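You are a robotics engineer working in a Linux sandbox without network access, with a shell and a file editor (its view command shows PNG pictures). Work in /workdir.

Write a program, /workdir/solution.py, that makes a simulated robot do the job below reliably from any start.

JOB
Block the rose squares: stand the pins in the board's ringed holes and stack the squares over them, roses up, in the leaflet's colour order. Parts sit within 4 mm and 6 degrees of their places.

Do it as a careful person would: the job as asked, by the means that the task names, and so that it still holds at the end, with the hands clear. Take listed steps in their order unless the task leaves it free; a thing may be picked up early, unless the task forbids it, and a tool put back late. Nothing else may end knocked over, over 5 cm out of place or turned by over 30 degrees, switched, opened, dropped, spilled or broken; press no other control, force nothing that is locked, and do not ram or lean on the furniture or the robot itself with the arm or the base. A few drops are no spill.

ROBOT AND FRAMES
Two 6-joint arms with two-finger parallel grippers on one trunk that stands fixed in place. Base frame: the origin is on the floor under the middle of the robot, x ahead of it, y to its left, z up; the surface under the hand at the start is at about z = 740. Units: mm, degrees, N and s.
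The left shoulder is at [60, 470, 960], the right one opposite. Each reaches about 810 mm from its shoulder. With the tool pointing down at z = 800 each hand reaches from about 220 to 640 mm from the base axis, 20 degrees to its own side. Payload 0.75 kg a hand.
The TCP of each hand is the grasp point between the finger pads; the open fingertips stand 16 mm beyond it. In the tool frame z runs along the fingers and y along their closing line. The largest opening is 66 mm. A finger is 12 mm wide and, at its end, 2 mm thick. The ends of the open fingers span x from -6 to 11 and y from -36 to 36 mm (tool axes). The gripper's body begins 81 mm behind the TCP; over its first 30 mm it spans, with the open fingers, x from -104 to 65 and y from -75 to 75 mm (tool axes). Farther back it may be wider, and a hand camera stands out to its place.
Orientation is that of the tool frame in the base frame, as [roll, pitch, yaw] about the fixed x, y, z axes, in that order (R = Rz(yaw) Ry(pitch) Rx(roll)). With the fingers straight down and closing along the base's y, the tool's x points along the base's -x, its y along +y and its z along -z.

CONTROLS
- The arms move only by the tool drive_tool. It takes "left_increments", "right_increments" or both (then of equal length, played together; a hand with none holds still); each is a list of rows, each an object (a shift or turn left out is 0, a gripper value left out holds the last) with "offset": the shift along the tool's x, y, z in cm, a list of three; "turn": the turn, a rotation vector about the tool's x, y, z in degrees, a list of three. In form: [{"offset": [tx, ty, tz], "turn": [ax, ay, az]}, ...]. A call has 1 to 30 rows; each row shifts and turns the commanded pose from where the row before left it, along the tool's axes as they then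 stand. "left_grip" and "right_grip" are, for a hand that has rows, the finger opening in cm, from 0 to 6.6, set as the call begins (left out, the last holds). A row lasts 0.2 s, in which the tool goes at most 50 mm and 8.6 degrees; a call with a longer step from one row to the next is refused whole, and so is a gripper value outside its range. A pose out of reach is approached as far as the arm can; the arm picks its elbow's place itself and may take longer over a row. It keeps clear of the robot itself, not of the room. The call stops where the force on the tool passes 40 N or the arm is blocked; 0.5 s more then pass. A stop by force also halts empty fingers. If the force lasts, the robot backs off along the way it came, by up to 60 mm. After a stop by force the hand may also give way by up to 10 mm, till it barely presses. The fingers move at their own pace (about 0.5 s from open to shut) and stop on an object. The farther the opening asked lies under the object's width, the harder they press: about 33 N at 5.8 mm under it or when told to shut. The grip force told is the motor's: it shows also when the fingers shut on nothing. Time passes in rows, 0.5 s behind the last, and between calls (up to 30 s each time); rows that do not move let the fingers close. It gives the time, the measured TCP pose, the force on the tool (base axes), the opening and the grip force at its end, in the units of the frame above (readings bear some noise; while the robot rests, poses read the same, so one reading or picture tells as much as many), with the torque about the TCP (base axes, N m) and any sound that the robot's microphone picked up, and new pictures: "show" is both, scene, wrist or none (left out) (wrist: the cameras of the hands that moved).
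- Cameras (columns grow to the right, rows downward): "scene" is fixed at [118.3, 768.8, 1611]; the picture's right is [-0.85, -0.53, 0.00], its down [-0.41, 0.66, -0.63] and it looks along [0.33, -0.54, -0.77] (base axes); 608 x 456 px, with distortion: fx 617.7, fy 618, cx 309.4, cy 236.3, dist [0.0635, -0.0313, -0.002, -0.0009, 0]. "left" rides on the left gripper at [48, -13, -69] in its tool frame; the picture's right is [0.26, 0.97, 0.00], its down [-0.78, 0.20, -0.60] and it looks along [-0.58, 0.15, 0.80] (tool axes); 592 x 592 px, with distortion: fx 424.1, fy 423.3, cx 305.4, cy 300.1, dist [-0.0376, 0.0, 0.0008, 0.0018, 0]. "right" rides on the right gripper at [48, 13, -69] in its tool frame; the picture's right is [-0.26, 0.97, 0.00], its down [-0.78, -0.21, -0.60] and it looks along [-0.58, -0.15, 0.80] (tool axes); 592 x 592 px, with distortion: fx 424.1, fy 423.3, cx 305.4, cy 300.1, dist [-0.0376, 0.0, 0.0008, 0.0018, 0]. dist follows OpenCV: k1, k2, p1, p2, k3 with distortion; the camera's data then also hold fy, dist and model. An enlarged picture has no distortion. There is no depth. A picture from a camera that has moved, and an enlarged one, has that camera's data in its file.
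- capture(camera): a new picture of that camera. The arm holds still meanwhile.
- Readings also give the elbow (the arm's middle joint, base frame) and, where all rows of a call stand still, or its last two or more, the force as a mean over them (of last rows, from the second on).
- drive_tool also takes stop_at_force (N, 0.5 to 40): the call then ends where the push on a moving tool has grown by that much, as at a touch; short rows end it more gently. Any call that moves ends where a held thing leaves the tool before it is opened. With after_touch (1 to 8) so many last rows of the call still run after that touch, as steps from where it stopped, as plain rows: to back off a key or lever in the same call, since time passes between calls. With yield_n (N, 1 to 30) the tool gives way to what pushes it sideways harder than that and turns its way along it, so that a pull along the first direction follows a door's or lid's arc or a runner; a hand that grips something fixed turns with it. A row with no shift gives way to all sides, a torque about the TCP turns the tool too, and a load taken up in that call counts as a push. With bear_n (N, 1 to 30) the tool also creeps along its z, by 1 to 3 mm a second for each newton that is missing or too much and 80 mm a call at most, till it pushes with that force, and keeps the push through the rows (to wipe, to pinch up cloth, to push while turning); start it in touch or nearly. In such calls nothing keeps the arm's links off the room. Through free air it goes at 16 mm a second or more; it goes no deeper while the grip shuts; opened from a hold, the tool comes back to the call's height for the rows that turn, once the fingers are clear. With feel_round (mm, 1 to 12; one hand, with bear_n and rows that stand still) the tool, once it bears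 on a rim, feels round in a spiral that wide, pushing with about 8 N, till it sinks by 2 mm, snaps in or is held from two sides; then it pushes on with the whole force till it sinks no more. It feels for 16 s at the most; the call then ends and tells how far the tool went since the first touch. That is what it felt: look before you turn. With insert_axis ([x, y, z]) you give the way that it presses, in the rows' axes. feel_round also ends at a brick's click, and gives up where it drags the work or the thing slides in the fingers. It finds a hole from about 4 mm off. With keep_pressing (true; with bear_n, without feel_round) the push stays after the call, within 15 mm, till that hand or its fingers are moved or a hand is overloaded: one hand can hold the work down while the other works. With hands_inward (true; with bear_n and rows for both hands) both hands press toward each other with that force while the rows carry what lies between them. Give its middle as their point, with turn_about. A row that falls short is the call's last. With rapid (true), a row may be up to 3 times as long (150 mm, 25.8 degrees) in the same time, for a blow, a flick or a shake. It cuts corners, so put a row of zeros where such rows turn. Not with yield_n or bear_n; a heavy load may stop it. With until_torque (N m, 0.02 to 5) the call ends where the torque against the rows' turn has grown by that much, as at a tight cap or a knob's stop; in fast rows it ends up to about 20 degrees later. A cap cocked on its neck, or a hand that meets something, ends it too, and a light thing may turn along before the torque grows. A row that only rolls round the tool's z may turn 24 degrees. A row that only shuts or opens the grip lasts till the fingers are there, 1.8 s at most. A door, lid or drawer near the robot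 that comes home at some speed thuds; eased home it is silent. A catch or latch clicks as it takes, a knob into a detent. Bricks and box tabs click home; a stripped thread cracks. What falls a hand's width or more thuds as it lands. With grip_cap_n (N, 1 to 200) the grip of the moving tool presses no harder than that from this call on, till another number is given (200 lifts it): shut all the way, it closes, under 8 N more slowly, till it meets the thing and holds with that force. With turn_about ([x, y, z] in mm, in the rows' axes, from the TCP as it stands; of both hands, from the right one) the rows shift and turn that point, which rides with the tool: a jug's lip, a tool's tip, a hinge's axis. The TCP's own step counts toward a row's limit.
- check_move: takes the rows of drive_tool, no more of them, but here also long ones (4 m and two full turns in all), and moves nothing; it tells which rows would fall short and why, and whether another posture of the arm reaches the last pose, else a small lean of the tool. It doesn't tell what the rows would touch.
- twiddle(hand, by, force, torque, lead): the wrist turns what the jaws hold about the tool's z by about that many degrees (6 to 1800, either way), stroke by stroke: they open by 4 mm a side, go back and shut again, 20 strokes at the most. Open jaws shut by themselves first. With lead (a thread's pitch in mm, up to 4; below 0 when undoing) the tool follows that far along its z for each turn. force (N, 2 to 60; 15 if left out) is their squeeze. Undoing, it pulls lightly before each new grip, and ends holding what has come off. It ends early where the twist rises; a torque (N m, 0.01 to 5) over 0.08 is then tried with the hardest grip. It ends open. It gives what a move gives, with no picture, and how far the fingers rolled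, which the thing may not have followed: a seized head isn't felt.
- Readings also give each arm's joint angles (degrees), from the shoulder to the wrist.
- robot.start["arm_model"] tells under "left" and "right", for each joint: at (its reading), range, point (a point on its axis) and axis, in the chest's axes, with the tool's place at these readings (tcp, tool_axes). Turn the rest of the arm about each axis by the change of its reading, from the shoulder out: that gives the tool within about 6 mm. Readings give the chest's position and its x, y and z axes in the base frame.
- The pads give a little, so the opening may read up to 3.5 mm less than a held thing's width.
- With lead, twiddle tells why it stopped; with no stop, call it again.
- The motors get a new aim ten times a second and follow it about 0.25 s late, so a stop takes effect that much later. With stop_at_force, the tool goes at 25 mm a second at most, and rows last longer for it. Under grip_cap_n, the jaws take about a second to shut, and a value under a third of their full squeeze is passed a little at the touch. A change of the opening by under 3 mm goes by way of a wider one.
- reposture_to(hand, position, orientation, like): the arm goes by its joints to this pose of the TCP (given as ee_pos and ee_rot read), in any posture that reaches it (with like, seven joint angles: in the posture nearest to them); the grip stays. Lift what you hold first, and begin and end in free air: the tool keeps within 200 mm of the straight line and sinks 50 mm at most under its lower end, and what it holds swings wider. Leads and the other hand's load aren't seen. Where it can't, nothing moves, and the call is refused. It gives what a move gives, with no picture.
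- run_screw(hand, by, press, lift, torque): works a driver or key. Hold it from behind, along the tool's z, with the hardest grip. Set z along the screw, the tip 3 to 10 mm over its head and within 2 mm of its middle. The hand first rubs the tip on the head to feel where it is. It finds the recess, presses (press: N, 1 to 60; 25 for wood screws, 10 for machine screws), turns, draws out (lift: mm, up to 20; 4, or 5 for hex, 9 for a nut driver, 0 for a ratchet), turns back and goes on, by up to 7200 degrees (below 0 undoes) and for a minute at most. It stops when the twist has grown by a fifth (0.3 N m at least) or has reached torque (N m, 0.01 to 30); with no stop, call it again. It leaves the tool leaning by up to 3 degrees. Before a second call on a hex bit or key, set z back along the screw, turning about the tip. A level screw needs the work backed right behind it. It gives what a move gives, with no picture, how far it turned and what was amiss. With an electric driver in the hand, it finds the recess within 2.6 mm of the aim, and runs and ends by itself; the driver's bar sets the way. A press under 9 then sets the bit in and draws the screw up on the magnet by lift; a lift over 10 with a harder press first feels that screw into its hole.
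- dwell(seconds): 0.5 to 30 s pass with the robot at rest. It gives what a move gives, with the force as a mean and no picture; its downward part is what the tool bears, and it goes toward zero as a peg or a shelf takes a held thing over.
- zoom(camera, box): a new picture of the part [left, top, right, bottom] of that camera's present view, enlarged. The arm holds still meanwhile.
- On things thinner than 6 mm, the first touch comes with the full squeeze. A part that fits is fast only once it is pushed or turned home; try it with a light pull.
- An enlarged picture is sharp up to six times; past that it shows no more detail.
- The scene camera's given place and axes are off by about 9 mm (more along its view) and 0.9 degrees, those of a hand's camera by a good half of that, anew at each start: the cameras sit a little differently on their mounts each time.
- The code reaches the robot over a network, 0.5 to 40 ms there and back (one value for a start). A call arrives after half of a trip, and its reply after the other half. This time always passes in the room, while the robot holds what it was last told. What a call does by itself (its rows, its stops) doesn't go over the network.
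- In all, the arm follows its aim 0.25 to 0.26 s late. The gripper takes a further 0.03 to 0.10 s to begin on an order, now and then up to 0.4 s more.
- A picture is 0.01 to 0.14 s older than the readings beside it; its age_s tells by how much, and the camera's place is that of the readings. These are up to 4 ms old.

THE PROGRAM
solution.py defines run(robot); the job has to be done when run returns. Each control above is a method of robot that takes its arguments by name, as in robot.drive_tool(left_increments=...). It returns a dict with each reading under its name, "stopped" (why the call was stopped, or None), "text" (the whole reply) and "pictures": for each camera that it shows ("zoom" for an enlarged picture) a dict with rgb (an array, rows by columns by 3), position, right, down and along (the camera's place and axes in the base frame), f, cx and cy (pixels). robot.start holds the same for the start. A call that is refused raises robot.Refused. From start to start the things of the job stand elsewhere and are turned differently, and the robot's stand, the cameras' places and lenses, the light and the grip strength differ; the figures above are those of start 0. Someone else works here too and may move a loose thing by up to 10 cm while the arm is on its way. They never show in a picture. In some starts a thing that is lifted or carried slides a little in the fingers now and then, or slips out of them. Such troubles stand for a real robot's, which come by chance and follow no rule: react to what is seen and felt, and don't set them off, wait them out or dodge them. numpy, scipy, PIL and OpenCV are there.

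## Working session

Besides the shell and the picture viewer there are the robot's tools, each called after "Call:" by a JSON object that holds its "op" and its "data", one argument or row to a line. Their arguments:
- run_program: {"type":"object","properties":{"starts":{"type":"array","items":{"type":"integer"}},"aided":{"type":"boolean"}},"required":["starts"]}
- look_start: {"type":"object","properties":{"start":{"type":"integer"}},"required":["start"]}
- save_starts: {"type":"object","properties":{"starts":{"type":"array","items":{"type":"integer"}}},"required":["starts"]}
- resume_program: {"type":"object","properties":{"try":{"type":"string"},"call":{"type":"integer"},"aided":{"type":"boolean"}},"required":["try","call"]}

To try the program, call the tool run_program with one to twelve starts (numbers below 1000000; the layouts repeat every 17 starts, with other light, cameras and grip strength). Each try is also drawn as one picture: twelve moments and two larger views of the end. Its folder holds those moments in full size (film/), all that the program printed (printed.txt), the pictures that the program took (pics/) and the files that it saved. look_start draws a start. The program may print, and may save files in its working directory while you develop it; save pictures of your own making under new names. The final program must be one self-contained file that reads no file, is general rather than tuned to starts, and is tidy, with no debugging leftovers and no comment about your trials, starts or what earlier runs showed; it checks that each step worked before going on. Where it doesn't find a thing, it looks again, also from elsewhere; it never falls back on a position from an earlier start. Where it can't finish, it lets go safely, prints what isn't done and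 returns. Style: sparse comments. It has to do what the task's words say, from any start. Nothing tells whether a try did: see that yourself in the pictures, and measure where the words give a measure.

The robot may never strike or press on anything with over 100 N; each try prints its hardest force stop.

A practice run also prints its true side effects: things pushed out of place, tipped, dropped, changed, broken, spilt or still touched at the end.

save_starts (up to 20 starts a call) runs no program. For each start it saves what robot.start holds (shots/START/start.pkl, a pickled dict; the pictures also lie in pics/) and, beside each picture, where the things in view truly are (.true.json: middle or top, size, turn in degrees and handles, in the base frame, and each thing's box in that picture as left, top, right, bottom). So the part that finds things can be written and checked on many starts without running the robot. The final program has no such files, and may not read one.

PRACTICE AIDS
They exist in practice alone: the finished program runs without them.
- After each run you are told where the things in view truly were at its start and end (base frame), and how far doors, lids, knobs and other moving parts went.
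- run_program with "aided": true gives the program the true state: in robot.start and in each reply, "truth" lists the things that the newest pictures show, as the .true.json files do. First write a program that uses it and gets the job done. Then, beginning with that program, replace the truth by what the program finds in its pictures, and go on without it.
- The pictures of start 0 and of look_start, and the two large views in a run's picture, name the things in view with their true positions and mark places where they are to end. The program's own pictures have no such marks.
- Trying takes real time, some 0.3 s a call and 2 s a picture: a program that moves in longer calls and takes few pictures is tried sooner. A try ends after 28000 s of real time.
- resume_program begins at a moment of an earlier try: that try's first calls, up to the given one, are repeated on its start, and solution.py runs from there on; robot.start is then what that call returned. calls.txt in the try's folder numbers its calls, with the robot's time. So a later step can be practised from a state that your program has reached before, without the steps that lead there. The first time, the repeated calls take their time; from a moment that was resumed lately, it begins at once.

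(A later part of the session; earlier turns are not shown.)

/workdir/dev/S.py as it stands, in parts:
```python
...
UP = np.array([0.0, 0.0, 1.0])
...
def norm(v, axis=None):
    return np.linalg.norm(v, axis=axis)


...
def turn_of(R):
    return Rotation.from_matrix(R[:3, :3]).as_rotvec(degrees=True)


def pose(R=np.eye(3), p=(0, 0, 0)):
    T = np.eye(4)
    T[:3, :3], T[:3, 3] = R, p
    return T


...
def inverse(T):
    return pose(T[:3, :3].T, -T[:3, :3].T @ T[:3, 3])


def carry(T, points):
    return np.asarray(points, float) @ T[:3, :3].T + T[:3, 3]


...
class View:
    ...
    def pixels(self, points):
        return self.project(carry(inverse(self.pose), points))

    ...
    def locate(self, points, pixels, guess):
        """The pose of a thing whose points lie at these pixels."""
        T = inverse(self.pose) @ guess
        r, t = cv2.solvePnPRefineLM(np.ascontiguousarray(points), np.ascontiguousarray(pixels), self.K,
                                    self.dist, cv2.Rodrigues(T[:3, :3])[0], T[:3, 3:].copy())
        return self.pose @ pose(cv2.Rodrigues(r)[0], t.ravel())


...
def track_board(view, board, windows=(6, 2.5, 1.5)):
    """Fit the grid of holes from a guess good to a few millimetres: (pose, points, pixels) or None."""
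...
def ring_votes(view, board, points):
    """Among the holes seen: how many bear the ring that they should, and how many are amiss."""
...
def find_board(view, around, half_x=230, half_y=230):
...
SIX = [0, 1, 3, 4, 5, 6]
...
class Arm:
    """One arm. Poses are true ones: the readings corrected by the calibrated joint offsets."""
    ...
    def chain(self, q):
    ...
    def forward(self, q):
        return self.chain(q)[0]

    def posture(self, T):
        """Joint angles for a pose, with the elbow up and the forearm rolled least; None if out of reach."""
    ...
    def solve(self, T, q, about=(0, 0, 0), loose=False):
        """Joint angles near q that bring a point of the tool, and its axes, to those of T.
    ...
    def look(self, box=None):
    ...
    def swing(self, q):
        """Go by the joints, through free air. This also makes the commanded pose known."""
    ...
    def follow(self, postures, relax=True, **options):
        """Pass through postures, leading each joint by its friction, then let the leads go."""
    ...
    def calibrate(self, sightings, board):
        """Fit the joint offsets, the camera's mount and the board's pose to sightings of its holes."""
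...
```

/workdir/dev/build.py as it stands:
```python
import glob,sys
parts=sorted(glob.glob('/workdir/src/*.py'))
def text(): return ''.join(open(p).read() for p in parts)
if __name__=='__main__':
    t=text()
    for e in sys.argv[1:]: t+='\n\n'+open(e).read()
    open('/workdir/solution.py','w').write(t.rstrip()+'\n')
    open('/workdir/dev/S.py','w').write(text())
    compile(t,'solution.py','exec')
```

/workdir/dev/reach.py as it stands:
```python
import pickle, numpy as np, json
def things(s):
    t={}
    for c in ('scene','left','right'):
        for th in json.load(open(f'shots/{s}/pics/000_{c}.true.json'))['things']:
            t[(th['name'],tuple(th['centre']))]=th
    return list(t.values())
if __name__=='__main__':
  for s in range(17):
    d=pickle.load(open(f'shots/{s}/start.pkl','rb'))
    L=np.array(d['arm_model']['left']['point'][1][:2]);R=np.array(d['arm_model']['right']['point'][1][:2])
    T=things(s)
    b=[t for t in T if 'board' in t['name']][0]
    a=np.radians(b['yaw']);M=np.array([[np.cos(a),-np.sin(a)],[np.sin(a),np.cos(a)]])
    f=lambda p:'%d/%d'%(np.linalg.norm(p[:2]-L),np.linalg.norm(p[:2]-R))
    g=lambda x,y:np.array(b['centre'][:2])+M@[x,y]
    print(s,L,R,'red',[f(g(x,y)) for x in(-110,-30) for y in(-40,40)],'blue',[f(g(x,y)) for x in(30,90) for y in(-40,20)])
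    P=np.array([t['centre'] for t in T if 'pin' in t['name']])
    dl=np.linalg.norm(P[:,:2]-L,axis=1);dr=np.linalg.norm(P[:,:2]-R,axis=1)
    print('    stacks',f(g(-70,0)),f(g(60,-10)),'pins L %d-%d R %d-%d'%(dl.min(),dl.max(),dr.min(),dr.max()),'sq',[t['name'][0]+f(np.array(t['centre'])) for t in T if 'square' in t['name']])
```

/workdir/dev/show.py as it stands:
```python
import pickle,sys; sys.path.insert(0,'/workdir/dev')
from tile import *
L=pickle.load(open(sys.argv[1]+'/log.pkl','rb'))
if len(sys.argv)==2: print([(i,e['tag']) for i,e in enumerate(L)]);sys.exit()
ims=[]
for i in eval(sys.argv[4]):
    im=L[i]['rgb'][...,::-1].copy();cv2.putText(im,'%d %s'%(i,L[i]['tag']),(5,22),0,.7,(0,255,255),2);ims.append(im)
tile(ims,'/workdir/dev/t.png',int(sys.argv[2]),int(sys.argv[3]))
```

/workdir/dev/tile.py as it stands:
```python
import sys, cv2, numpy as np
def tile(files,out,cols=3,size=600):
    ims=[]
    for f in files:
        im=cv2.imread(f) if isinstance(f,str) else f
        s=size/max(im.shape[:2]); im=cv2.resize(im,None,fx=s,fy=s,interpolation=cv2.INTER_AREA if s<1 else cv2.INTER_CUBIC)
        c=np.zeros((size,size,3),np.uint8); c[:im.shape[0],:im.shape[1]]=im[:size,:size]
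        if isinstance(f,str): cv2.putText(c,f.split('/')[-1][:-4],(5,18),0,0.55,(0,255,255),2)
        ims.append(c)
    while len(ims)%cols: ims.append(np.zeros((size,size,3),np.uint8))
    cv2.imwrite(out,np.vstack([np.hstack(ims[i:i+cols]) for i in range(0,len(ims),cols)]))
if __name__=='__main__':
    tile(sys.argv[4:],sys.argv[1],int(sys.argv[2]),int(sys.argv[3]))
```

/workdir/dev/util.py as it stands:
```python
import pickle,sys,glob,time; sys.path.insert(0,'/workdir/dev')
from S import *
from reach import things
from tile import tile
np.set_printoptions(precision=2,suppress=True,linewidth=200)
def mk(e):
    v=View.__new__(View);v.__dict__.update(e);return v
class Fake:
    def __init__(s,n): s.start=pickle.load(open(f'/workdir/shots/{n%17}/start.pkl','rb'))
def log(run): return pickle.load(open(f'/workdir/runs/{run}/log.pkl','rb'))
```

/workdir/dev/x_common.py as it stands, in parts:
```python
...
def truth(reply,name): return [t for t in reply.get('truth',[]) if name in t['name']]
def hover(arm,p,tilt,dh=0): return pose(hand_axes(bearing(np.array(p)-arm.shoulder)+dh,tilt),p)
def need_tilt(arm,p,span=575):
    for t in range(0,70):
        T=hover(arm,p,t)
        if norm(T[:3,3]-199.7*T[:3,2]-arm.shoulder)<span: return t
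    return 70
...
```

View /workdir/start0/pics/000_scene.png

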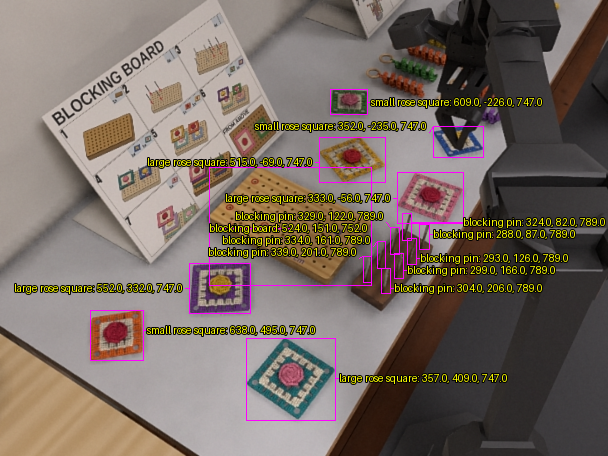

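```bash
cd /workdir && python3 dev/show.py runs/009_start9 && python3 dev/show.py runs/009_start9 4 400 "range(12)" && python3 - <<'E'
import sys; sys.path.insert(0,'dev')
from util import *
for t in things(9): print(t)
E
```

```text
[(0, 'cal'), (1, 'cal'), (2, 'cal'), (3, 'cal'), (4, 'cal'), (5, 'cal'), (6, 'cal'), (7, 'cal'), (8, 'cal'), (9, 'f'), (10, 'fz'), (11, 'fz'), (12, 'f'), (13, 'fz'), (14, 'fz'), (15, 'f'), (16, 'fz'), (17, 'fz'), (18, 'f'), (19, 'fz'), (20, 'fz'), (21, 'f'), (22, 'fz'), (23, 'fz'), (24, 'f'), (25, 'fz'), (26, 'fz'), (27, 'D')]
{'name': 'blocking board', 'centre': [486.0, 145.0, 752.0], 'size': [260.0, 160.0, 25.0], 'yaw': -90.0, 'tilt': 0, 'foot_top_z': [740.0, 765.0], 'box': [489, 101, 623, 214]}
{'name': 'blocking pin', 'centre': [324.0, 160.0, 789.0], 'size': [5.0, 5.0, 85.0], 'yaw': -96.0, 'tilt': 2, 'foot_top_z': [746.0, 831.0]}
{'name': 'blocking pin', 'centre': [360.0, 157.0, 789.0], 'size': [5.0, 5.0, 85.0], 'yaw': -96.0, 'tilt': 2, 'foot_top_z': [746.0, 831.0]}
{'name': 'blocking pin', 'centre': [320.0, 121.0, 789.0], 'size': [5.0, 5.0, 85.0], 'yaw': -96.0, 'tilt': 2, 'foot_top_z': [746.0, 831.0]}
{'name': 'blocking pin', 'centre': [356.0, 117.0, 789.0], 'size': [5.0, 5.0, 85.0], 'yaw': -96.0, 'tilt': 2, 'foot_top_z': [746.0, 831.0]}
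{'name': 'large rose square', 'centre': [321.0, 291.0, 747.0], 'size': [100.0, 100.0, 15.0], 'yaw': 112.0, 'tilt': 0, 'foot_top_z': [740.0, 755.0]}
{'name': 'large rose square', 'centre': [543.0, -66.0, 747.0], 'size': [100.0, 100.0, 15.0], 'yaw': -97.0, 'tilt': 0, 'foot_top_z': [740.0, 755.0], 'box': [363, 255, 468, 348]}
{'name': 'large rose square', 'centre': [549.0, 356.0, 747.0], 'size': [100.0, 100.0, 15.0], 'yaw': 98.0, 'tilt': 0, 'foot_top_z': [740.0, 755.0]}
{'name': 'large rose square', 'centre': [341.0, -85.0, 747.0], 'size': [100.0, 100.0, 15.0], 'yaw': -171.0, 'tilt': 0, 'foot_top_z': [740.0, 755.0], 'box': [258, -4, 431, 186]}
{'name': 'blocking pin', 'centre': [316.0, 81.0, 789.0], 'size': [5.0, 5.0, 85.0], 'yaw': -96.0, 'tilt': 2, 'foot_top_z': [746.0, 831.0]}
{'name': 'blocking pin', 'centre': [351.0, 77.0, 789.0], 'size': [5.0, 5.0, 85.0], 'yaw': -96.0, 'tilt': 2, 'foot_top_z': [746.0, 831.0], 'box': [581, 41, 619, 52]}
{'name': 'blocking pin', 'centre': [311.0, 41.0, 789.0], 'size': [5.0, 5.0, 85.0], 'yaw': -96.0, 'tilt': 2, 'foot_top_z': [746.0, 831.0], 'box': [526, -13, 592, 3]}
{'name': 'blocking pin', 'centre': [347.0, 37.0, 789.0], 'size': [5.0, 5.0, 85.0], 'yaw': -96.0, 'tilt': 2, 'foot_top_z': [746.0, 831.0], 'box': [523, 53, 585, 68]}
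{'name': 'small rose square', 'centre': [333.0, -226.0, 747.0], 'size': [80.0, 80.0, 15.0], 'yaw': -82.0, 'tilt': 0, 'foot_top_z': [740.0, 755.0], 'box': [100, 72, 241, 213]}
{'name': 'small rose square', 'centre': [425.0, 463.0, 747.0], 'size': [80.0, 80.0, 15.0], 'yaw': 81.0, 'tilt': 0, 'foot_top_z': [740.0, 755.0]}
{'name': 'small rose square', 'centre': [528.0, -230.0, 747.0], 'size': [80.0, 80.0, 15.0], 'yaw': 167.0, 'tilt': 0, 'foot_top_z': [740.0, 755.0], 'box': [212, 299, 298, 366]}
```

View /workdir/dev/t.png

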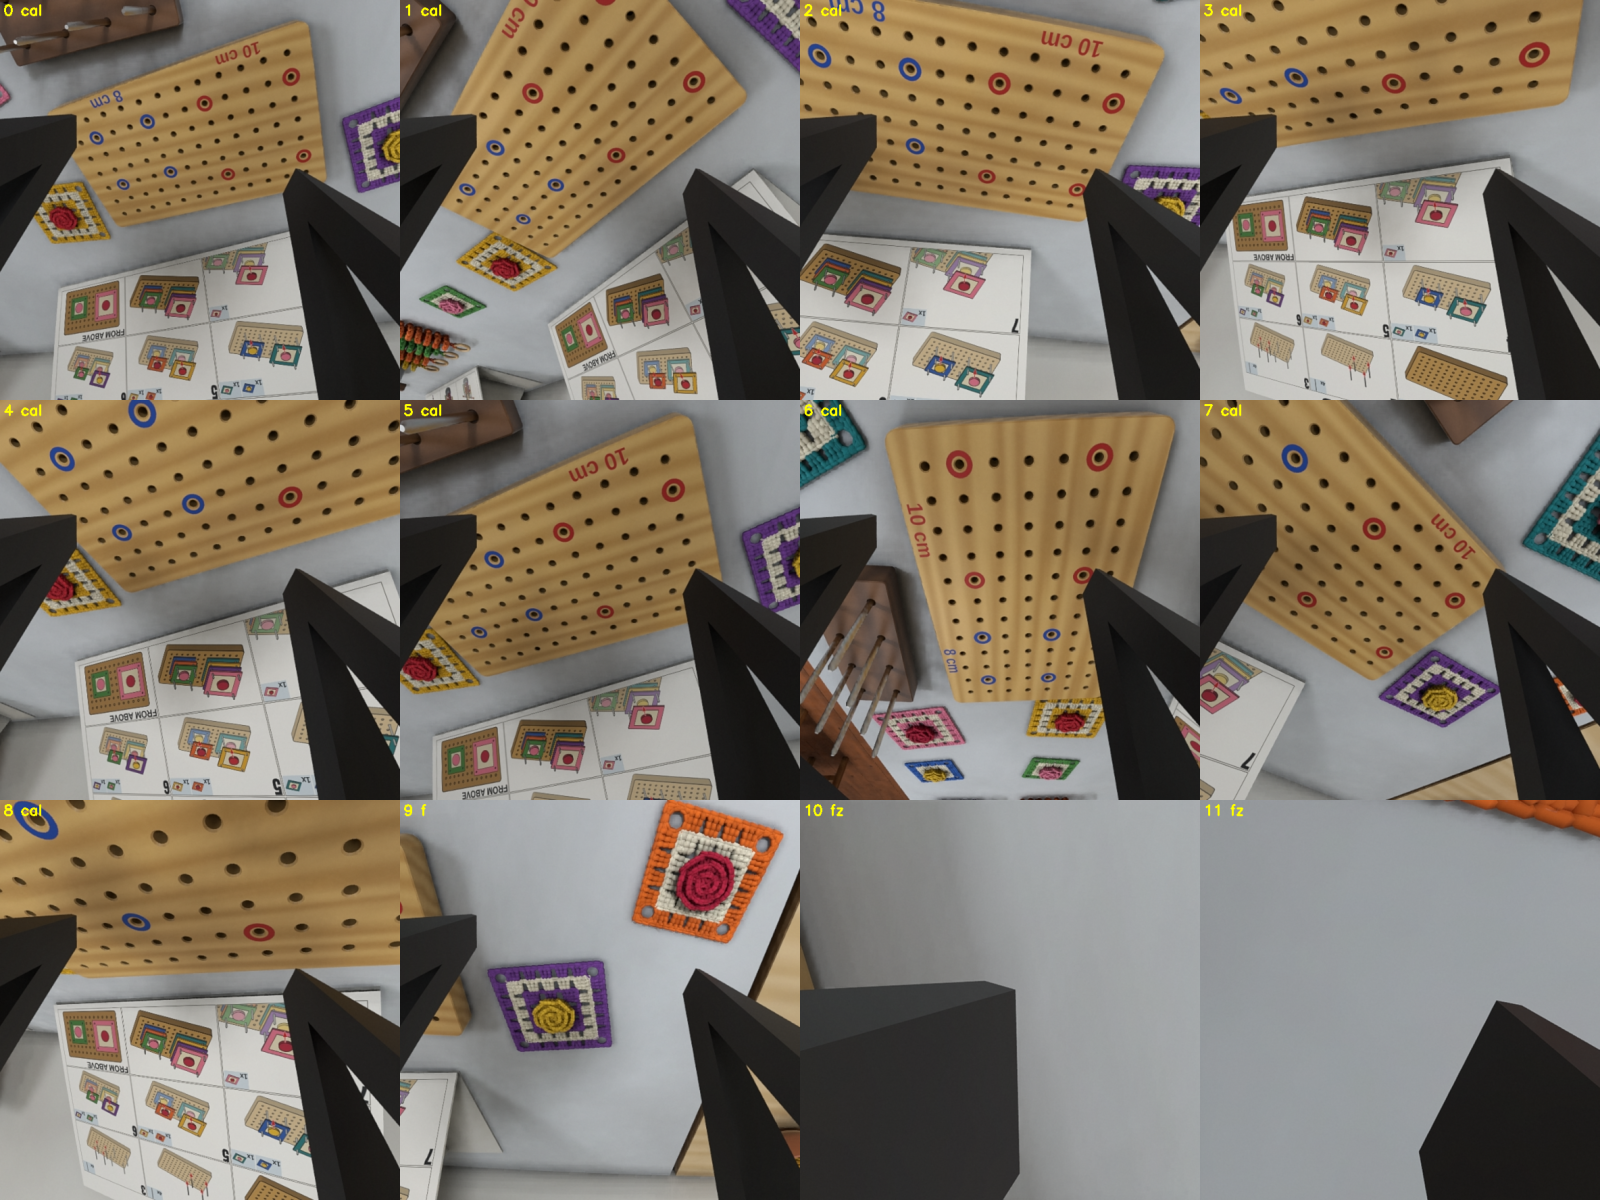

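```bash
cd /workdir && cat > dev/a5.py <<'E'
from util import *
for run,s in(('009_start9',9),('009_start13',13)):
    L=log(run);arm=Arm(Fake(s),'left')
    f=L[9];z=L[10]
    print(f['K'],z['K'],(inverse(f['told'])@z['told']),f['q_read'],z['q_read'],f['w'])
    S=[(mk(e),e['found'][1],e['found'][2]) for e in L if e['tag']=='cal' and e['found']]
    B,err=arm.calibrate(S,L[0]['found'][0]);print(arm.offsets,err,B[:3,3])
    for v,p,x in S:
        v.pose=arm.forward(v.q_read+arm.offsets)@arm.mount
        b=v.locate(p,x,B);d=inverse(B)@b;print(len(p),d[:3,3],turn_of(d),v.q_read)
E
python3 dev/a5.py; python3 dev/reach.py
```

```text
[[424.1   0.  305.4]
 [  0.  423.3 300.1]
 [  0.    0.    1. ]] [[2390.8    0.  1418.3]
 [   0.  2390.8 1022. ]
 [   0.     0.     1. ]] [[ 1. -0.  0.  0.]
 [-0.  1. -0.  0.]
 [ 0. -0.  1.  0.]
 [ 0.  0.  0.  1.]] [ 13.81  10.51 110.43  -4.09  58.54  -1.39] [ 13.81  10.51 110.43  -4.09  58.54  -1.39] 65.9
[-0.    1.23 -3.45  4.08  2.64  1.23] 1.2733236656825913 [484.85 128.29 777.09]
78 [-0.37 -0.09  2.18] [-0.27  0.07 -0.06] [37.66 17.35 83.44 -0.22 77.77  0.46]
72 [-0.38 -0.05  0.64] [-0.3   0.45 -0.31] [ 31.42  22.48  88.53  -1.29  63.08 -37.35]
67 [ 0.63 -0.27  1.9 ] [-0.02 -0.07  0.42] [42.17 22.82 89.08 -8.02 62.15 34.88]
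38 [-1.05  0.49  0.81] [ 0.05  0.21 -0.11] [ 33.93  19.22 105.94  -4.48  27.04  -1.8 ]
50 [ 0.59 -0.84  1.57] [-0.37  0.35  0.02] [40.63 28.84 83.13 -4.65 53.85 -1.88]
70 [-2.61 -2.69  1.57] [-0.76  0.46  0.35] [37.62 20.15 94.34 -4.63 64.2  -1.68]
73 [ 1.32 -0.16 -0.23] [-0.22  0.99 -0.07] [ 30.49  25.42  89.18  -3.57  63.4  -80.38]
54 [0.29 0.01 1.46] [ 0.34 -0.26  0.3 ] [41.92 26.48 87.84 -3.74 63.7  68.25]
33 [ 0.24  0.46 -1.4 ] [-0.01  0.09 -0.35] [ 37.44  26.28 109.97  -2.63   8.69  -2.8 ]
[[424.1   0.  305.4]
 [  0.  423.3 300.1]
 [  0.    0.    1. ]] [[2442.     0.  1108.9]
 [   0.  2442.   909.9]
 [   0.     0.     1. ]] [[ 1.  0.  0.  0.]
 [ 0.  1. -0.  0.]
 [ 0. -0.  1.  0.]
 [ 0.  0.  0.  1.]] [ 13.86  11.58 107.33  -2.27  61.05  -1.91] [ 13.86  11.58 107.33  -2.27  61.05  -1.91] 65.9
[-0.    0.05 -0.37  2.23  0.11  2.  ] 0.19707391088707407 [535.87 141.59 767.88]
72 [ 0.09  0.17 -0.17] [-0.1   0.   -0.07] [33.95 25.48 71.73 -0.11 82.44  0.14]
68 [ 0.01 -0.    0.26] [-0.1   0.08 -0.04] [ 28.27  30.62  76.41   0.93  67.91 -37.04]
69 [ 0.08 -0.07  0.37] [0.01 0.03 0.12] [38.25 30.82 76.99 -5.28 67.44 35.72]
47 [-0.05  0.07 -0.06] [ 0.1  -0.02 -0.01] [30.68 24.64 97.02 -2.68 31.34 -1.63]
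58 [-0.13 -0.17  0.34] [-0.12  0.05 -0.  ] [36.57 35.82 70.82 -2.22 60.52 -2.23]
66 [-0.3  -0.28  0.21] [-0.16  0.06  0.05] [33.99 26.92 83.88 -2.39 69.48 -2.14]
78 [ 0.   -0.09  0.1 ] [-0.07  0.19 -0.02] [ 27.24  36.28  69.26  -2.35  73.58 -81.66]
62 [ 0.08 -0.01  0.09] [ 0.02 -0.03  0.09] [38.03 36.51 69.07 -2.07 73.76 67.9 ]
33 [ 0.16  0.23 -0.35] [ 0.16 -0.08 -0.04] [33.92 34.25 94.78 -2.24 17.15 -2.12]
0 [ 60. 470.] [  60. -470.] red ['639/874', '677/814', '568/825', '610/761'] blue ['516/791', '550/741', '466/761', '503/709']
    stacks 622/818 508/750 pins L 359-469 R 601-726 sq ['l303/927', 'l705/606', 'l510/940', 'l592/495', 's763/374', 's578/1124', 's886/600']
1 [ 60. 470.] [  60. -470.] red ['493/894', '566/943', '532/831', '601/883'] blue ['568/785', '616/826', '607/742', '652/785']
    stacks 546/887 610/784 pins L 329-402 R 757-882 sq ['l334/991', 'l677/650', 'l569/1075', 'l577/573', 's739/485', 's508/1176', 's875/678']
2 [ 60. 470.] [  60. -470.] red ['491/811', '560/858', '538/745', '602/796'] blue ['578/698', '623/738', '622/653', '663/696']
    stacks 546/801 621/696 pins L 421-536 R 609-729 sq ['l323/819', 'l742/581', 'l459/932', 'l674/422', 's840/380', 's315/962', 's877/505']
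3 [ 60. 470.] [  60. -470.] red ['484/788', '540/848', '547/736', '597/800'] blue ['597/700', '631/750', '649/668', '680/720']
    stacks 541/792 638/709 pins L 413-537 R 565-681 sq ['l316/879', 'l807/651', 'l513/959', 'l674/480', 's791/365', 's387/1049', 's881/496']
4 [ 60. 470.] [  60. -470.] red ['506/888', '578/939', '548/826', '615/881'] blue ['584/782', '631/825', '624/740', '669/786']
    stacks 560/883 626/783 pins L 412-531 R 617-736 sq ['l437/982', 'l747/692', 'l579/1037', 'l613/553', 's776/481', 's306/971', 's936/661']
5 [ 60. 470.] [  60. -470.] red ['539/887', '616/927', '567/817', '641/861'] blue ['594/766', '647/800', '626/717', '676/753']
    stacks 590/872 635/758 pins L 413-532 R 670-781 sq ['l318/892', 'l768/660', 'l565/1001', 'l574/589', 's665/482', 's434/1049', 's820/474']
6 [ 60. 470.] [  60. -470.] red ['592/858', '663/912', '634/799', '701/856'] blue ['670/757', '718/802', '710/717', '755/764']
    stacks 646/855 712/759 pins L 502-621 R 551-667 sq ['l457/812', 'l884/650', 'l640/995', 'l721/496', 's888/398', 's531/1062', 's976/564']
7 [ 60. 470.] [  60. -470.] red ['602/718', '535/680', '565/787', '493/753'] blue ['543/841', '486/816', '527/895', '469/872']
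    stacks 547/733 505/856 pins L 355-462 R 632-758 sq ['l259/952', 'l660/614', 'l496/1021', 'l637/482', 's772/400', 's383/1051', 's863/599']
8 [ 60. 470.] [  60. -470.] red ['497/865', '571/910', '536/798', '605/848'] blue ['571/750', '619/789', '610/704', '655/746']
    stacks 551/854 613/747 pins L 382-459 R 685-808 sq ['l322/902', 'l769/616', 'l462/1023', 'l652/489', 's771/380', 's296/1025', 's815/470']
9 [ 60. 470.] [  60. -470.] red ['441/821', '513/861', '485/751', '551/795'] blue ['524/700', '570/735', '566/651', '609/688']
    stacks 496/806 566/693 pins L 407-519 R 569-695 sq ['l316/804', 'l721/629', 'l502/959', 'l622/476', 's747/366', 's365/1001', 's842/525']
10 [ 60. 470.] [  60. -470.] red ['444/895', '516/945', '488/833', '554/886'] blue ['526/788', '572/830', '568/745', '611/789']
    stacks 499/889 568/787 pins L 320-431 R 641-767 sq ['l311/887', 'l717/676', 'l625/1135', 'l584/558', 's725/422', 's365/1027', 's861/635']
11 [ 60. 470.] [  60. -470.] red ['497/814', '573/847', '530/740', '601/777'] blue ['560/686', '611/715', '596/633', '644/664']
    stacks 549/794 602/674 pins L 362-476 R 607-733 sq ['l274/881', 'l734/565', 'l530/942', 'l669/438', 's809/340', 's391/956', 's863/480']
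12 [ 60. 470.] [  60. -470.] red ['468/854', '542/896', '506/785', '575/830'] blue ['541/735', '589/770', '579/686', '625/723']
    stacks 522/840 583/728 pins L 407-532 R 581-684 sq ['l302/863', 'l703/621', 'l485/1003', 'l644/456', 's766/347', 's308/1017', 's861/605']
13 [ 60. 470.] [  60. -470.] red ['485/851', '558/895', '525/783', '593/831'] blue ['560/734', '608/772', '599/687', '645/727']
    stacks 539/839 602/729 pins L 410-530 R 602-720 sq ['l302/890', 'l702/606', 'l518/1003', 'l634/471', 's747/352', 's359/1101', 's875/679']
14 [ 60. 470.] [  60. -470.] red ['538/839', '609/889', '582/776', '648/830'] blue ['619/731', '666/774', '660/689', '704/734']
    stacks 593/833 662/731 pins L 436-556 R 630-741 sq ['l380/848', 'l765/640', 'l554/978', 'l683/516', 's803/401', 's393/998', 's924/577']
15 [ 60. 470.] [  60. -470.] red ['615/888', '693/930', '641/819', '716/866'] blue ['666/770', '720/806', '695/722', '747/760']
    stacks 665/875 706/764 pins L 462-575 R 635-752 sq ['l439/860', 'l854/694', 'l607/1006', 'l731/549', 's822/420', 's434/1043', 's948/592']
16 [ 60. 470.] [  60. -470.] red ['513/773', '576/826', '568/713', '626/770'] blue ['614/671', '653/715', '661/631', '698/678']
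    stacks 570/770 656/673 pins L 424-548 R 571-670 sq ['l323/826', 'l825/641', 'l455/872', 'l698/441', 's844/304', 's420/988', 's887/508']
```

```bash
cd /workdir && cat > dev/x3.py <<'E'
def run(robot):
    rng=np.random.default_rng(0)
    L,R=Arm(robot,'left'),Arm(robot,'right')
    b=truth(robot.start,'board')[0];c=np.array(b['centre'])
    R.swing(R.posture(hover(R,[330,-330,1000],0)))
    u=(c-L.shoulder)*[1,1,0];u/=norm(u);w=np.cross(UP,u);S=[];B=None;out=[]
    def shot(tag,last):
        nonlocal B
        v=L.look();r=(len(S)>1 and track_board(v,B)) or find_board(v,c)
        if r and ring_votes(v,r[0],r[1])[1]==0:
            out.append(dict(tag=tag,K=v.K,dist=v.dist,told=v.told,pose=v.pose,q_read=v.q_read,found=r,last=last,rep=np.array(L.reply['left_joint angles'])[SIX]))
            if len(S)<5: S.append((v,r[1],r[2]));B,e=L.calibrate(S,r[0] if B is None else B)
    for a,bb,z,dt,dh in[(-90,0,960,0,0),(-70,40,890,5,-35),(-70,-30,890,5,35),(-50,30,880,28,0),(-20,-30,880,12,0)]+[(rng.uniform(-120,0),rng.uniform(-50,50),rng.uniform(880,960),rng.uniform(0,25),rng.uniform(-50,50)) for i in range(14)]:
        p=np.array([*c[:2],z])+a*u+bb*w;q=L.posture(hover(L,p,need_tilt(L,p)+dt,dh))
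        if q is None: continue
        last=L.q_read;L.swing(q);shot('cal',last)
    p=np.array([*c[:2],900])-70*u;q0=L.posture(hover(L,p,need_tilt(L,p)+8));L.swing(q0)
    for j in range(6):
        for s in(-1,1):
            q=q0.copy();q[j]+=s*5;L.follow([q,q]);last=L.q_read;L.follow([(q+q0)/2,q0]);shot('j%d%+d'%(j,s),last)
    shot('again',L.q_read)
    pickle.dump(dict(out=out,tm=L.told_mount),open('log.pkl','wb'))
    print(len(out))
E
python3 dev/build.py dev/x_common.py dev/x3.py
```

```text
(no output)
```

Call:
{"op": "run_program", "data": {
  "starts": [9,26,43],
  "aided": true
}}

```text
start 9: the program ran to its end; ended at 68 s after 77 calls; force stops 0; side effects: none; picture: runs/010_start9/film.png
truly, at the start (base frame, mm): blocking board middle [486.0, 145.0, 752.0], turned -90.0 degrees; blocking pin middle [324.0, 160.0, 789.0], turned -96.0 degrees; blocking pin middle [360.0, 157.0, 789.0], turned -96.0 degrees; blocking pin middle [320.0, 121.0, 789.0], turned -96.0 degrees; blocking pin middle [356.0, 117.0, 789.0], turned -96.0 degrees; large rose square middle [321.0, 291.0, 747.0], turned 112.0 degrees; large rose square middle [543.0, -66.0, 747.0], turned -97.0 degrees; large rose square middle [549.0, 356.0, 747.0], turned 98.0 degrees; large rose square middle [341.0, -85.0, 747.0], turned -171.0 degrees; blocking pin middle [316.0, 81.0, 789.0], turned -96.0 degrees; blocking pin middle [351.0, 77.0, 789.0], turned -96.0 degrees; blocking pin middle [311.0, 41.0, 789.0], turned -96.0 degrees; blocking pin middle [347.0, 37.0, 789.0], turned -96.0 degrees; small rose square middle [333.0, -226.0, 747.0], turned -82.0 degrees; small rose square middle [425.0, 463.0, 747.0], turned 81.0 degrees; small rose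 square middle [528.0, -230.0, 747.0], turned 167.0 degrees
truly, at the end (base frame, mm): blocking board middle [486.0, 145.0, 752.0], turned -90.0 degrees; blocking pin middle [324.0, 160.0, 789.0], turned -96.0 degrees; blocking pin middle [360.0, 157.0, 789.0], turned -96.0 degrees; blocking pin middle [320.0, 121.0, 789.0], turned -96.0 degrees; blocking pin middle [356.0, 117.0, 789.0], turned -96.0 degrees; large rose square middle [321.0, 291.0, 747.0], turned 112.0 degrees; large rose square middle [543.0, -66.0, 747.0], turned -97.0 degrees; large rose square middle [549.0, 356.0, 747.0], turned 98.0 degrees; large rose square middle [341.0, -85.0, 747.0], turned -171.0 degrees; blocking pin middle [316.0, 81.0, 789.0], turned -96.0 degrees; blocking pin middle [351.0, 77.0, 789.0], turned -96.0 degrees; blocking pin middle [311.0, 41.0, 789.0], turned -96.0 degrees; blocking pin middle [347.0, 37.0, 789.0], turned -96.0 degrees; small rose square middle [333.0, -226.0, 747.0], turned -82.0 degrees; small rose square middle [425.0, 463.0, 747.0], turned 81.0 degrees; small rose square middle [528.0, -230.0, 747.0], turned 167.0 degrees
32

start 26: the program ran to its end; ended at 69 s after 77 calls; force stops 0; side effects: none; picture: runs/010_start26/film.png
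truly, at the start (base frame, mm): blocking board middle [486.0, 145.0, 752.0], turned -90.0 degrees; blocking pin middle [324.0, 161.0, 789.0], turned -96.0 degrees; blocking pin middle [360.0, 157.0, 789.0], turned -96.0 degrees; blocking pin middle [320.0, 121.0, 789.0], turned -96.0 degrees; blocking pin middle [356.0, 117.0, 789.0], turned -96.0 degrees; large rose square middle [321.0, 291.0, 747.0], turned 112.0 degrees; large rose square middle [543.0, -65.0, 747.0], turned -97.0 degrees; large rose square middle [548.0, 356.0, 747.0], turned 98.0 degrees; large rose square middle [341.0, -85.0, 747.0], turned -171.0 degrees; blocking pin middle [316.0, 81.0, 789.0], turned -96.0 degrees; blocking pin middle [351.0, 77.0, 789.0], turned -96.0 degrees; blocking pin middle [311.0, 41.0, 789.0], turned -96.0 degrees; blocking pin middle [347.0, 37.0, 789.0], turned -96.0 degrees; small rose square middle [333.0, -226.0, 747.0], turned -82.0 degrees; small rose square middle [425.0, 464.0, 747.0], turned 81.0 degrees; small rose square middle [528.0, -229.0, 747.0], turned 167.0 degrees
truly, at the end (base frame, mm): blocking board middle [486.0, 145.0, 752.0], turned -90.0 degrees; blocking pin middle [356.0, 117.0, 789.0], turned -96.0 degrees; large rose square middle [543.0, -65.0, 747.0], turned -97.0 degrees; large rose square middle [548.0, 356.0, 747.0], turned 98.0 degrees; large rose square middle [341.0, -85.0, 747.0], turned -171.0 degrees; blocking pin middle [311.0, 41.0, 789.0], turned -96.0 degrees; small rose square middle [333.0, -226.0, 747.0], turned -82.0 degrees; small rose square middle [425.0, 464.0, 747.0], turned 81.0 degrees; small rose square middle [528.0, -229.0, 747.0], turned 167.0 degrees; pin block middle [337.0, 99.0, 752.0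], turned -96.0 degrees; mobile spiral middle [369.0, -382.0, 754.0], turned -90.0 degrees; mobile spiral middle [369.0, -448.0, 754.0], turned -90.0 degrees; mobile spiral middle [369.0, -514.0, 754.0], turned -90.0 degrees; mobile spiral middle [549.0, -382.0, 754.0], turned -90.0 degrees; mobile spiral middle [549.0, -448.0, 754.0], turned -90.0 degrees; leaflet middle [758.0, 40.0, 873.0], turned -84.0 degrees
32

start 43: the program ran to its end; ended at 68 s after 77 calls; force stops 0; side effects: none; picture: runs/010_start43/film.png
truly, at the start (base frame, mm): blocking board middle [486.0, 145.0, 752.0], turned -90.0 degrees; blocking pin middle [324.0, 161.0, 789.0], turned -96.0 degrees; blocking pin middle [360.0, 157.0, 789.0], turned -96.0 degrees; blocking pin middle [320.0, 121.0, 789.0], turned -96.0 degrees; blocking pin middle [356.0, 117.0, 789.0], turned -96.0 degrees; large rose square middle [321.0, 291.0, 747.0], turned 112.0 degrees; large rose square middle [543.0, -65.0, 747.0], turned -97.0 degrees; large rose square middle [548.0, 356.0, 747.0], turned 98.0 degrees; large rose square middle [341.0, -85.0, 747.0], turned -171.0 degrees; blocking pin middle [316.0, 81.0, 789.0], turned -96.0 degrees; blocking pin middle [351.0, 77.0, 789.0], turned -96.0 degrees; blocking pin middle [311.0, 41.0, 789.0], turned -96.0 degrees; blocking pin middle [347.0, 37.0, 789.0], turned -96.0 degrees; small rose square middle [333.0, -226.0, 747.0], turned -82.0 degrees; small rose square middle [425.0, 464.0, 747.0], turned 81.0 degrees; small rose square middle [528.0, -229.0, 747.0], turned 167.0 degrees
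truly, at the end (base frame, mm): blocking board middle [486.0, 145.0, 752.0], turned -90.0 degrees; large rose square middle [543.0, -65.0, 747.0], turned -97.0 degrees; large rose square middle [548.0, 356.0, 747.0], turned 98.0 degrees; large rose square middle [341.0, -85.0, 747.0], turned -171.0 degrees; small rose square middle [333.0, -226.0, 747.0], turned -82.0 degrees; small rose square middle [425.0, 464.0, 747.0], turned 81.0 degrees; small rose square middle [528.0, -229.0, 747.0], turned 167.0 degrees; mobile spiral middle [369.0, -382.0, 754.0], turned -90.0 degrees; mobile spiral middle [369.0, -448.0, 754.0], turned -90.0 degrees; mobile spiral middle [369.0, -514.0, 754.0], turned -90.0 degrees; mobile spiral middle [549.0, -382.0, 754.0], turned -90.0 degrees; mobile spiral middle [549.0, -448.0, 754.0], turned -90.0 degrees; leaflet middle [758.0, 40.0, 873.0], turned -84.0 degrees; mobile spiral middle [549.0, -514.0, 754.0], turned -90.0 degrees; mobile spiral middle [549.0, -580.0, 754.0], turned -90.0 degrees
32
```

```bash
cd /workdir && cat > dev/a6.py <<'E'
from util import *
def levers(arm,q,com=110):
    T,ax,pt=arm.chain(q);c=T[:3,3]-com*T[:3,2]
    return np.array([np.cross(c-p,-UP)@a for a,p in zip(ax,pt)])/100
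for run in('010_start9','010_start26','010_start43'):
    D=log(run);arm=Arm(Fake(9),'left');arm.told_mount=D['tm'];O=D['out']
    S=[(mk(e),e['found'][1],e['found'][2]) for e in O]
    B,err=arm.calibrate(S,O[0]['found'][0]);print(run,arm.offsets,err,B[:3,3],(inverse(arm.told_mount)@arm.mount)[:3,3])
    for e,(v,p,x) in zip(O,S):
        v.pose=arm.forward(v.q_read+arm.offsets)@arm.mount
        b=v.locate(p,x,B);T=B@inverse(b)@v.pose@inverse(arm.mount);q=arm.solve(T,v.q_read+arm.offsets)
        if run[-1]=='9' or e['tag']!='cal' and run[-1]=='6':print(e['tag'],q-v.q_read-arm.offsets,np.sign(v.q_read-e['last']).astype(int),v.q_read.round(0),(v.q_read-e['rep']).round(1))
E
python3 dev/a6.py
```

```text
010_start9 [-0.    0.62  0.47  4.68  0.5   1.37] 1.439317812175136 [469.58 136.91 756.06] [ 9.28 -1.38  7.02]
cal [ 0.33 -1.05  1.98 -0.33 -1.75  0.39] [-1  1  1 -1 -1 -1] [38. 17. 83. -0. 78.  1.] [ 0.  -0.1  0.1 -0.1 -0.   0.1]
cal [ 0.41 -0.95  1.85 -0.48 -1.71  0.8 ] [-1  1  1 -1 -1 -1] [ 32.  22.  89.  -1.  63. -37.] [ 0.2 -0.2  0.3 -0.1 -0.1  0.1]
cal [-0.21 -0.47  1.17  0.09 -1.38 -0.58] [ 1  1  1 -1 -1  1] [42. 23. 89. -8. 62. 35.] [ 0.  -0.1  0.  -0.1  0.   0.1]
cal [ 0.16 -0.15  0.53 -0.21 -0.92  0.36] [-1 -1  1  1 -1 -1] [ 34.  19. 106.  -6.  27.  -0.] [ 0.2 -0.2  0.2 -0.3 -0.   0.3]
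cal [ 0.09 -0.78  1.63 -0.18 -1.82  0.28] [ 1  1 -1  1  1 -1] [41. 28. 84. -5. 54. -2.] [ 0.1 -0.1  0.2 -0.2  0.   0.1]
cal [-0.05 -0.67  1.57  0.01 -1.85 -0.51] [-1  1 -1  1  1  1] [40. 31. 76. -5. 70. 29.] [ 0.1 -0.   0.1 -0.   0.   0.1]
cal [-0.26 -0.92  2.14  0.56 -1.9  -0.43] [-1 -1 -1 -1 -1  1] [ 40.  31.  71. -15.  70.  48.] [ 0.1 -0.1  0.1 -0.   0.   0. ]
cal [-0.05 -1.28  2.4  -0.36 -2.    0.44] [ 1  1 -1  1  1 -1] [43. 33. 62. -5. 83. 22.] [ 0.1 -0.   0.1 -0.   0.1  0. ]
cal [ 0.38 -0.34  0.92 -0.47 -1.28  0.63] [-1 -1  1  1 -1 -1] [ 32.  17.  95.  -4.  61. -10.] [ 0.1 -0.1  0.2 -0.1 -0.1  0.1]
cal [-0.21 -0.24  0.83 -0.11 -1.16 -0.07] [ 1 -1  1 -1 -1  1] [ 44.   8. 106.  -9.  50.  14.] [ 0.2 -0.1  0.  -0.2  0.1  0.2]
cal [ 0.31 -0.96  1.86 -0.11 -1.77 -0.04] [-1  1 -1 -1  1  1] [ 34.  12.  94. -10.  56.  18.] [ 0.1 -0.1  0.  -0.1  0.1  0.1]
cal [-0.04 -0.88  1.2  -0.53 -0.94  0.71] [ 1  1 -1  1 -1 -1] [39. 22. 93. -6. 46.  3.] [ 0.  -0.1  0.1 -0.1  0.1  0.1]
cal [ 0.47 -0.34  0.97 -0.81 -1.53  0.89] [-1 -1  1  1 -1 -1] [ 35.   9. 103.   5.  45. -24.] [ 0.1 -0.2  0.2 -0.2 -0.1  0.2]
cal [ 0.24 -1.32  2.32 -0.21 -2.2   0.13] [ 1  1 -1 -1  1  1] [ 39.  22.  84.  -2.  64. -14.] [ 0.2 -0.1  0.1 -0.2  0.   0.2]
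cal [-0.15 -1.29  2.39  0.06 -1.95 -0.36] [ 1  1 -1 -1  1  1] [41. 35. 62. -5. 80. 32.] [ 0.   0.  -0.  -0.1  0.   0. ]
cal [ 0.29 -1.45  2.75 -0.4  -2.19  0.56] [-1 -1  1  1  1 -1] [ 40.  34.  63.  -4.  82. -18.] [ 0.1 -0.2  0.3 -0.1 -0.1  0.1]
cal [ 0.55 -1.07  1.99 -0.57 -2.01  0.74] [-1 -1  1  1 -1 -1] [ 36.  16.  91.  -1.  68. -49.] [ 0.1 -0.2  0.4 -0.2 -0.1  0.2]
cal [ 0.33 -0.73  1.29 -0.47 -1.17  0.07] [ 1  1  1  1 -1  1] [ 39.  19.  97.   2.  49. -28.] [ 0.2 -0.2  0.2 -0.2 -0.   0.3]
cal [ 0.48 -1.81  3.4  -0.45 -2.84  0.52] [-1  1 -1 -1  1 -1] [ 39.  24.  75.   2.  72. -45.] [ 0.1 -0.2  0.3 -0.1 -0.   0.2]
j0-1 [ 0.17 -0.55  1.32 -0.31 -1.53  0.26] [ 1 -1  1 -1  1 -1] [37. 21. 91. -4. 58. -2.] [ 0.1 -0.1  0.1 -0.1 -0.   0.2]
j0+1 [ 0.17 -0.54  1.29 -0.3  -1.49  0.26] [-1  1  1 -1  1  1] [38. 22. 91. -5. 58. -1.] [ 0.1 -0.1  0.1 -0.1 -0.   0.2]
j1-1 [ 0.21 -0.53  1.27 -0.32 -1.49  0.3 ] [ 1  1  1 -1  1  1] [37. 21. 91. -5. 58. -1.] [ 0.1 -0.2  0.1 -0.2 -0.   0.1]
j1+1 [ 0.18 -0.51  1.23 -0.3  -1.45  0.27] [ 1 -1  1 -1  1  1] [37. 22. 91. -5. 58. -2.] [ 0.1 -0.1  0.2 -0.1 -0.1  0.1]
j2-1 [ 0.16 -0.51  1.24 -0.29 -1.45  0.22] [ 1 -1  1 -1  1  1] [38. 22. 91. -5. 58. -1.] [ 0.1 -0.1  0.2 -0.1 -0.   0.2]
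j2+1 [ 0.2  -0.46  1.25 -0.32 -1.5   0.3 ] [ 1 -1 -1 -1 -1  1] [38. 22. 92. -5. 58. -1.] [ 0.1 -0.2  0.1 -0.1  0.   0.2]
j3-1 [ 0.2  -0.49  1.2  -0.29 -1.41  0.28] [ 1 -1 -1  1  1 -1] [38. 22. 92. -5. 58. -1.] [ 0.1 -0.1  0.2 -0.1  0.   0.2]
j3+1 [ 0.15 -0.49  1.2  -0.31 -1.45  0.26] [-1  1 -1 -1  1  1] [37. 22. 91. -5. 58. -1.] [ 0.1 -0.2  0.2 -0.1 -0.1  0.1]
j4-1 [ 0.14 -0.48  1.2  -0.28 -1.46  0.22] [ 1 -1  1 -1  1 -1] [37. 22. 91. -5. 58. -2.] [ 0.1 -0.1  0.2 -0.1  0.   0.2]
j4+1 [ 0.17 -0.46  1.19 -0.29 -1.46  0.26] [ 1  1 -1 -1 -1 -1] [37. 22. 91. -4. 58. -2.] [ 0.1 -0.1  0.2 -0.2 -0.   0.2]
j5-1 [ 0.16 -0.49  1.21 -0.3  -1.31  0.26] [ 1 -1  1 -1 -1  1] [37. 21. 91. -5. 58. -2.] [ 0.1 -0.2  0.2 -0.2  0.   0.1]
j5+1 [ 0.2  -0.48  1.21 -0.33 -1.43  0.31] [ 1  1 -1 -1  1 -1] [37. 22. 91. -4. 58. -2.] [ 0.1 -0.1  0.1 -0.1  0.1  0.1]
again [ 0.19 -0.49  1.23 -0.31 -1.44  0.29] [-1  1 -1 -1  1 -1] [37. 22. 91. -4. 58. -2.] [ 0.1 -0.1  0.1 -0.1  0.1  0.1]
010_start26 [-0.01  0.13 -0.11  4.44  0.48  2.41] 0.2546235488508812 [476.41 133.22 763.85] [ -0.19   3.05 -14.09]
j0-1 [-0.09 -0.07  0.18  0.14 -0.2  -0.19] [ 1  1  1  1  1 -1] [37. 21. 92. -4. 58. -3.] [-0.  -0.2  0.2  0.1 -0.  -0.1]
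j0+1 [-0.07 -0.04  0.12  0.14 -0.18 -0.18] [-1 -1  1  1 -1 -1] [37. 21. 93. -4. 58. -3.] [-0.1 -0.2  0.3  0.2 -0.1 -0.1]
j1-1 [-0.09 -0.04  0.12  0.14 -0.16 -0.21] [-1  1  1  1 -1 -1] [37. 21. 93. -4. 58. -3.] [-0.1 -0.2  0.2  0.1 -0.1 -0.1]
j1+1 [-0.09 -0.07  0.19  0.12 -0.22 -0.17] [-1 -1  1  1 -1 -1] [37. 21. 93. -4. 58. -3.] [-0.  -0.1  0.3  0.1 -0.  -0.1]
j2-1 [-0.11 -0.01  0.07  0.15 -0.16 -0.22] [ 1 -1  1  1  1  1] [37. 21. 93. -4. 58. -2.] [-0.  -0.2  0.3  0.1 -0.1 -0.1]
j2+1 [-0.08  0.01  0.06  0.09 -0.1  -0.13] [-1  1 -1  1  1 -1] [37. 21. 93. -4. 58. -3.] [-0.1 -0.2  0.2  0.1 -0.1 -0.1]
j3-1 [-0.08 -0.02  0.09  0.13 -0.11 -0.17] [ 1 -1  1  1 -1  1] [37. 21. 93. -4. 58. -3.] [-0.  -0.2  0.3  0.1 -0.1 -0.1]
j3+1 [-0.08 -0.05  0.13  0.13 -0.17 -0.18] [ 1 -1  1 -1  1 -1] [37. 21. 93. -4. 58. -3.] [-0.  -0.2  0.3  0.1 -0.1 -0.1]
j4-1 [-0.11 -0.02  0.13  0.19 -0.18 -0.26] [ 1 -1  1  1  1 -1] [37. 21. 93. -4. 58. -3.] [-0.  -0.2  0.3  0.1 -0.1 -0.1]
j4+1 [-0.1  -0.06  0.19  0.15 -0.23 -0.19] [-1 -1  1  1 -1 -1] [37. 21. 93. -4. 58. -3.] [-0.1 -0.2  0.2  0.1 -0.1 -0. ]
j5-1 [-0.07 -0.09  0.17  0.12 -0.17 -0.16] [-1 -1  1  1 -1  1] [37. 21. 93. -4. 58. -3.] [-0.1 -0.1  0.2  0.1 -0.1 -0.1]
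j5+1 [-0.08 -0.04  0.1   0.14 -0.11 -0.18] [-1 -1  1  1 -1 -1] [37. 21. 93. -4. 58. -3.] [-0.  -0.2  0.3  0.1 -0.1 -0.1]
again [-0.1  -0.02  0.05  0.16 -0.07 -0.21] [ 1 -1  1  1 -1  1] [37. 21. 93. -4. 58. -3.] [-0.  -0.2  0.3  0.1 -0.1 -0.1]
010_start43 [-0.    0.03  0.13  4.34  0.4   2.35] 0.33829288667858104 [475.77 134.31 762.54] [ 3.22 -2.31  8.53]
```

```bash
cd /workdir && cat > dev/a7.py <<'E'
from util import *
import S as M
for run in('010_start9','010_start26','010_start43'):
    D=log(run);arm=Arm(Fake(9),'left');arm.told_mount=D['tm'];O=D['out'][:20]
    print(run,O[0]['K'].ravel()[[0,4,2,5]],O[0]['dist'],D['tm'][:3,3])
    obj=[e['found'][1].astype(np.float32) for e in O];img=[e['found'][2].astype(np.float32) for e in O]
    o2=[o*[1,1,0] for o in obj];o2=[o.astype(np.float32) for o in o2]
    r,K,d,_,_=cv2.calibrateCamera(o2,img,(592,592),O[0]['K'].copy(),O[0]['dist'].copy(),flags=cv2.CALIB_USE_INTRINSIC_GUESS|cv2.CALIB_FIX_K3|cv2.CALIB_FIX_K2)
    print(' free',r,K.ravel()[[0,4,2,5]],d.ravel().round(4))
    print(' pnp',[round(float(np.sqrt(np.mean((mk(e).pixels(carry(e['found'][0],e['found'][1]))-e['found'][2])**2))),2) for e in O])
E
python3 dev/a7.py; cat runs/010_start9/pics/*left.json | head -c 1200; ls runs/010_start9/pics | head
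```

```text
010_start9 [424.1 423.3 305.4 300.1] [-0.04  0.    0.    0.    0.  ] [ 48.38 -11.98 -68.99]
 free 0.1370543007903865 [424.4  424.8  305.5  298.32] [-0.04  0.    0.    0.    0.  ]
 pnp [0.1, 0.1, 0.1, 0.11, 0.11, 0.1, 0.09, 0.11, 0.1, 0.12, 0.09, 0.12, 0.1, 0.08, 0.1, 0.09, 0.1, 0.13, 0.09, 0.11]
010_start26 [424.1 423.3 305.4 300.1] [-0.04  0.    0.    0.    0.  ] [ 47.28 -11.5  -68.57]
 free 0.14247165824557195 [424.53 424.87 305.04 298.46] [-0.04  0.    0.    0.    0.  ]
 pnp [0.1, 0.1, 0.11, 0.12, 0.1, 0.12, 0.09, 0.1, 0.12, 0.11, 0.11, 0.12, 0.1, 0.12, 0.11, 0.09, 0.11, 0.12, 0.09, 0.12]
010_start43 [424.1 423.3 305.4 300.1] [-0.04  0.    0.    0.    0.  ] [ 48.2  -11.72 -69.17]
 free 0.13798024786868576 [424.09 423.67 305.2  298.76] [-0.04  0.    0.    0.    0.  ]
 pnp [0.09, 0.1, 0.11, 0.11, 0.11, 0.09, 0.07, 0.1, 0.11, 0.11, 0.1, 0.12, 0.1, 0.11, 0.11, 0.11, 0.11, 0.12, 0.09, 0.11]
{"position": [277.3, 126.5, 1072.2], "right": [-0.2562, 0.9666, 0.0104], "down": [0.7795, 0.2002, 0.5934], "along": [0.5716, 0.1601, -0.8048], "f": 424.1, "cx": 305.4, "cy": 300.1, "fy": 423.3, "dist": [-0.0376, 0.0, 0.0008, 0.0018, 0], "model": "radial", "age_s": 0.121}{"position": [366.3, 218.4, 1040.1], "right": [0.3765, 0.9264, -0.0048], "down": [0.7312, -0.294, 0.6156], "along": [0.5689, -0.2354, -0.788], "f": 424.1, "cx": 305.4, "cy": 300.1, "fy": 423.3, "dist": [-0.0376, 0.0, 0.0008, 0.0018, 0], "model": "radial", "age_s": 0.108}{"position": [428.0, 271.0, 972.4], "right": [0.8088, 0.585, 0.0607], "down": [0.404, -0.6275, 0.6656], "along": [0.4274, -0.5139, -0.7438], "f": 424.1, "cx": 305.4, "cy": 300.1, "fy": 423.3, "dist": [-0.0376, 0.0, 0.0008, 0.0018, 0], "model": "radial", "age_s": 0.126}{"position": [365.6, 167.2, 965.9], "right": [-0.077, 0.997, 0.0065], "down":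 [0.691, 0.0487, 0.7212], "along": [0.7187, 0.06, -0.6927], "f": 424.1, "cx": 305.4, "cy": 300.1, "fy": 423.3, "dist": [-0.0376, 0.0, 0.0008, 0.0018, 0], "model": "radial", "age_s": 0.12}{"position": [404.9, 234.1, 914.5], "right": [0.4153, 0.9088, -0.0408], "down": [0.3997, -0.1419, 0.9056], "along": [0.8172, 000_left.json
000_left.png
000_right.json
000_right.png
000_scene.json
000_scene.png
003_left.json
003_left.png
005_left.json
005_left.png
```

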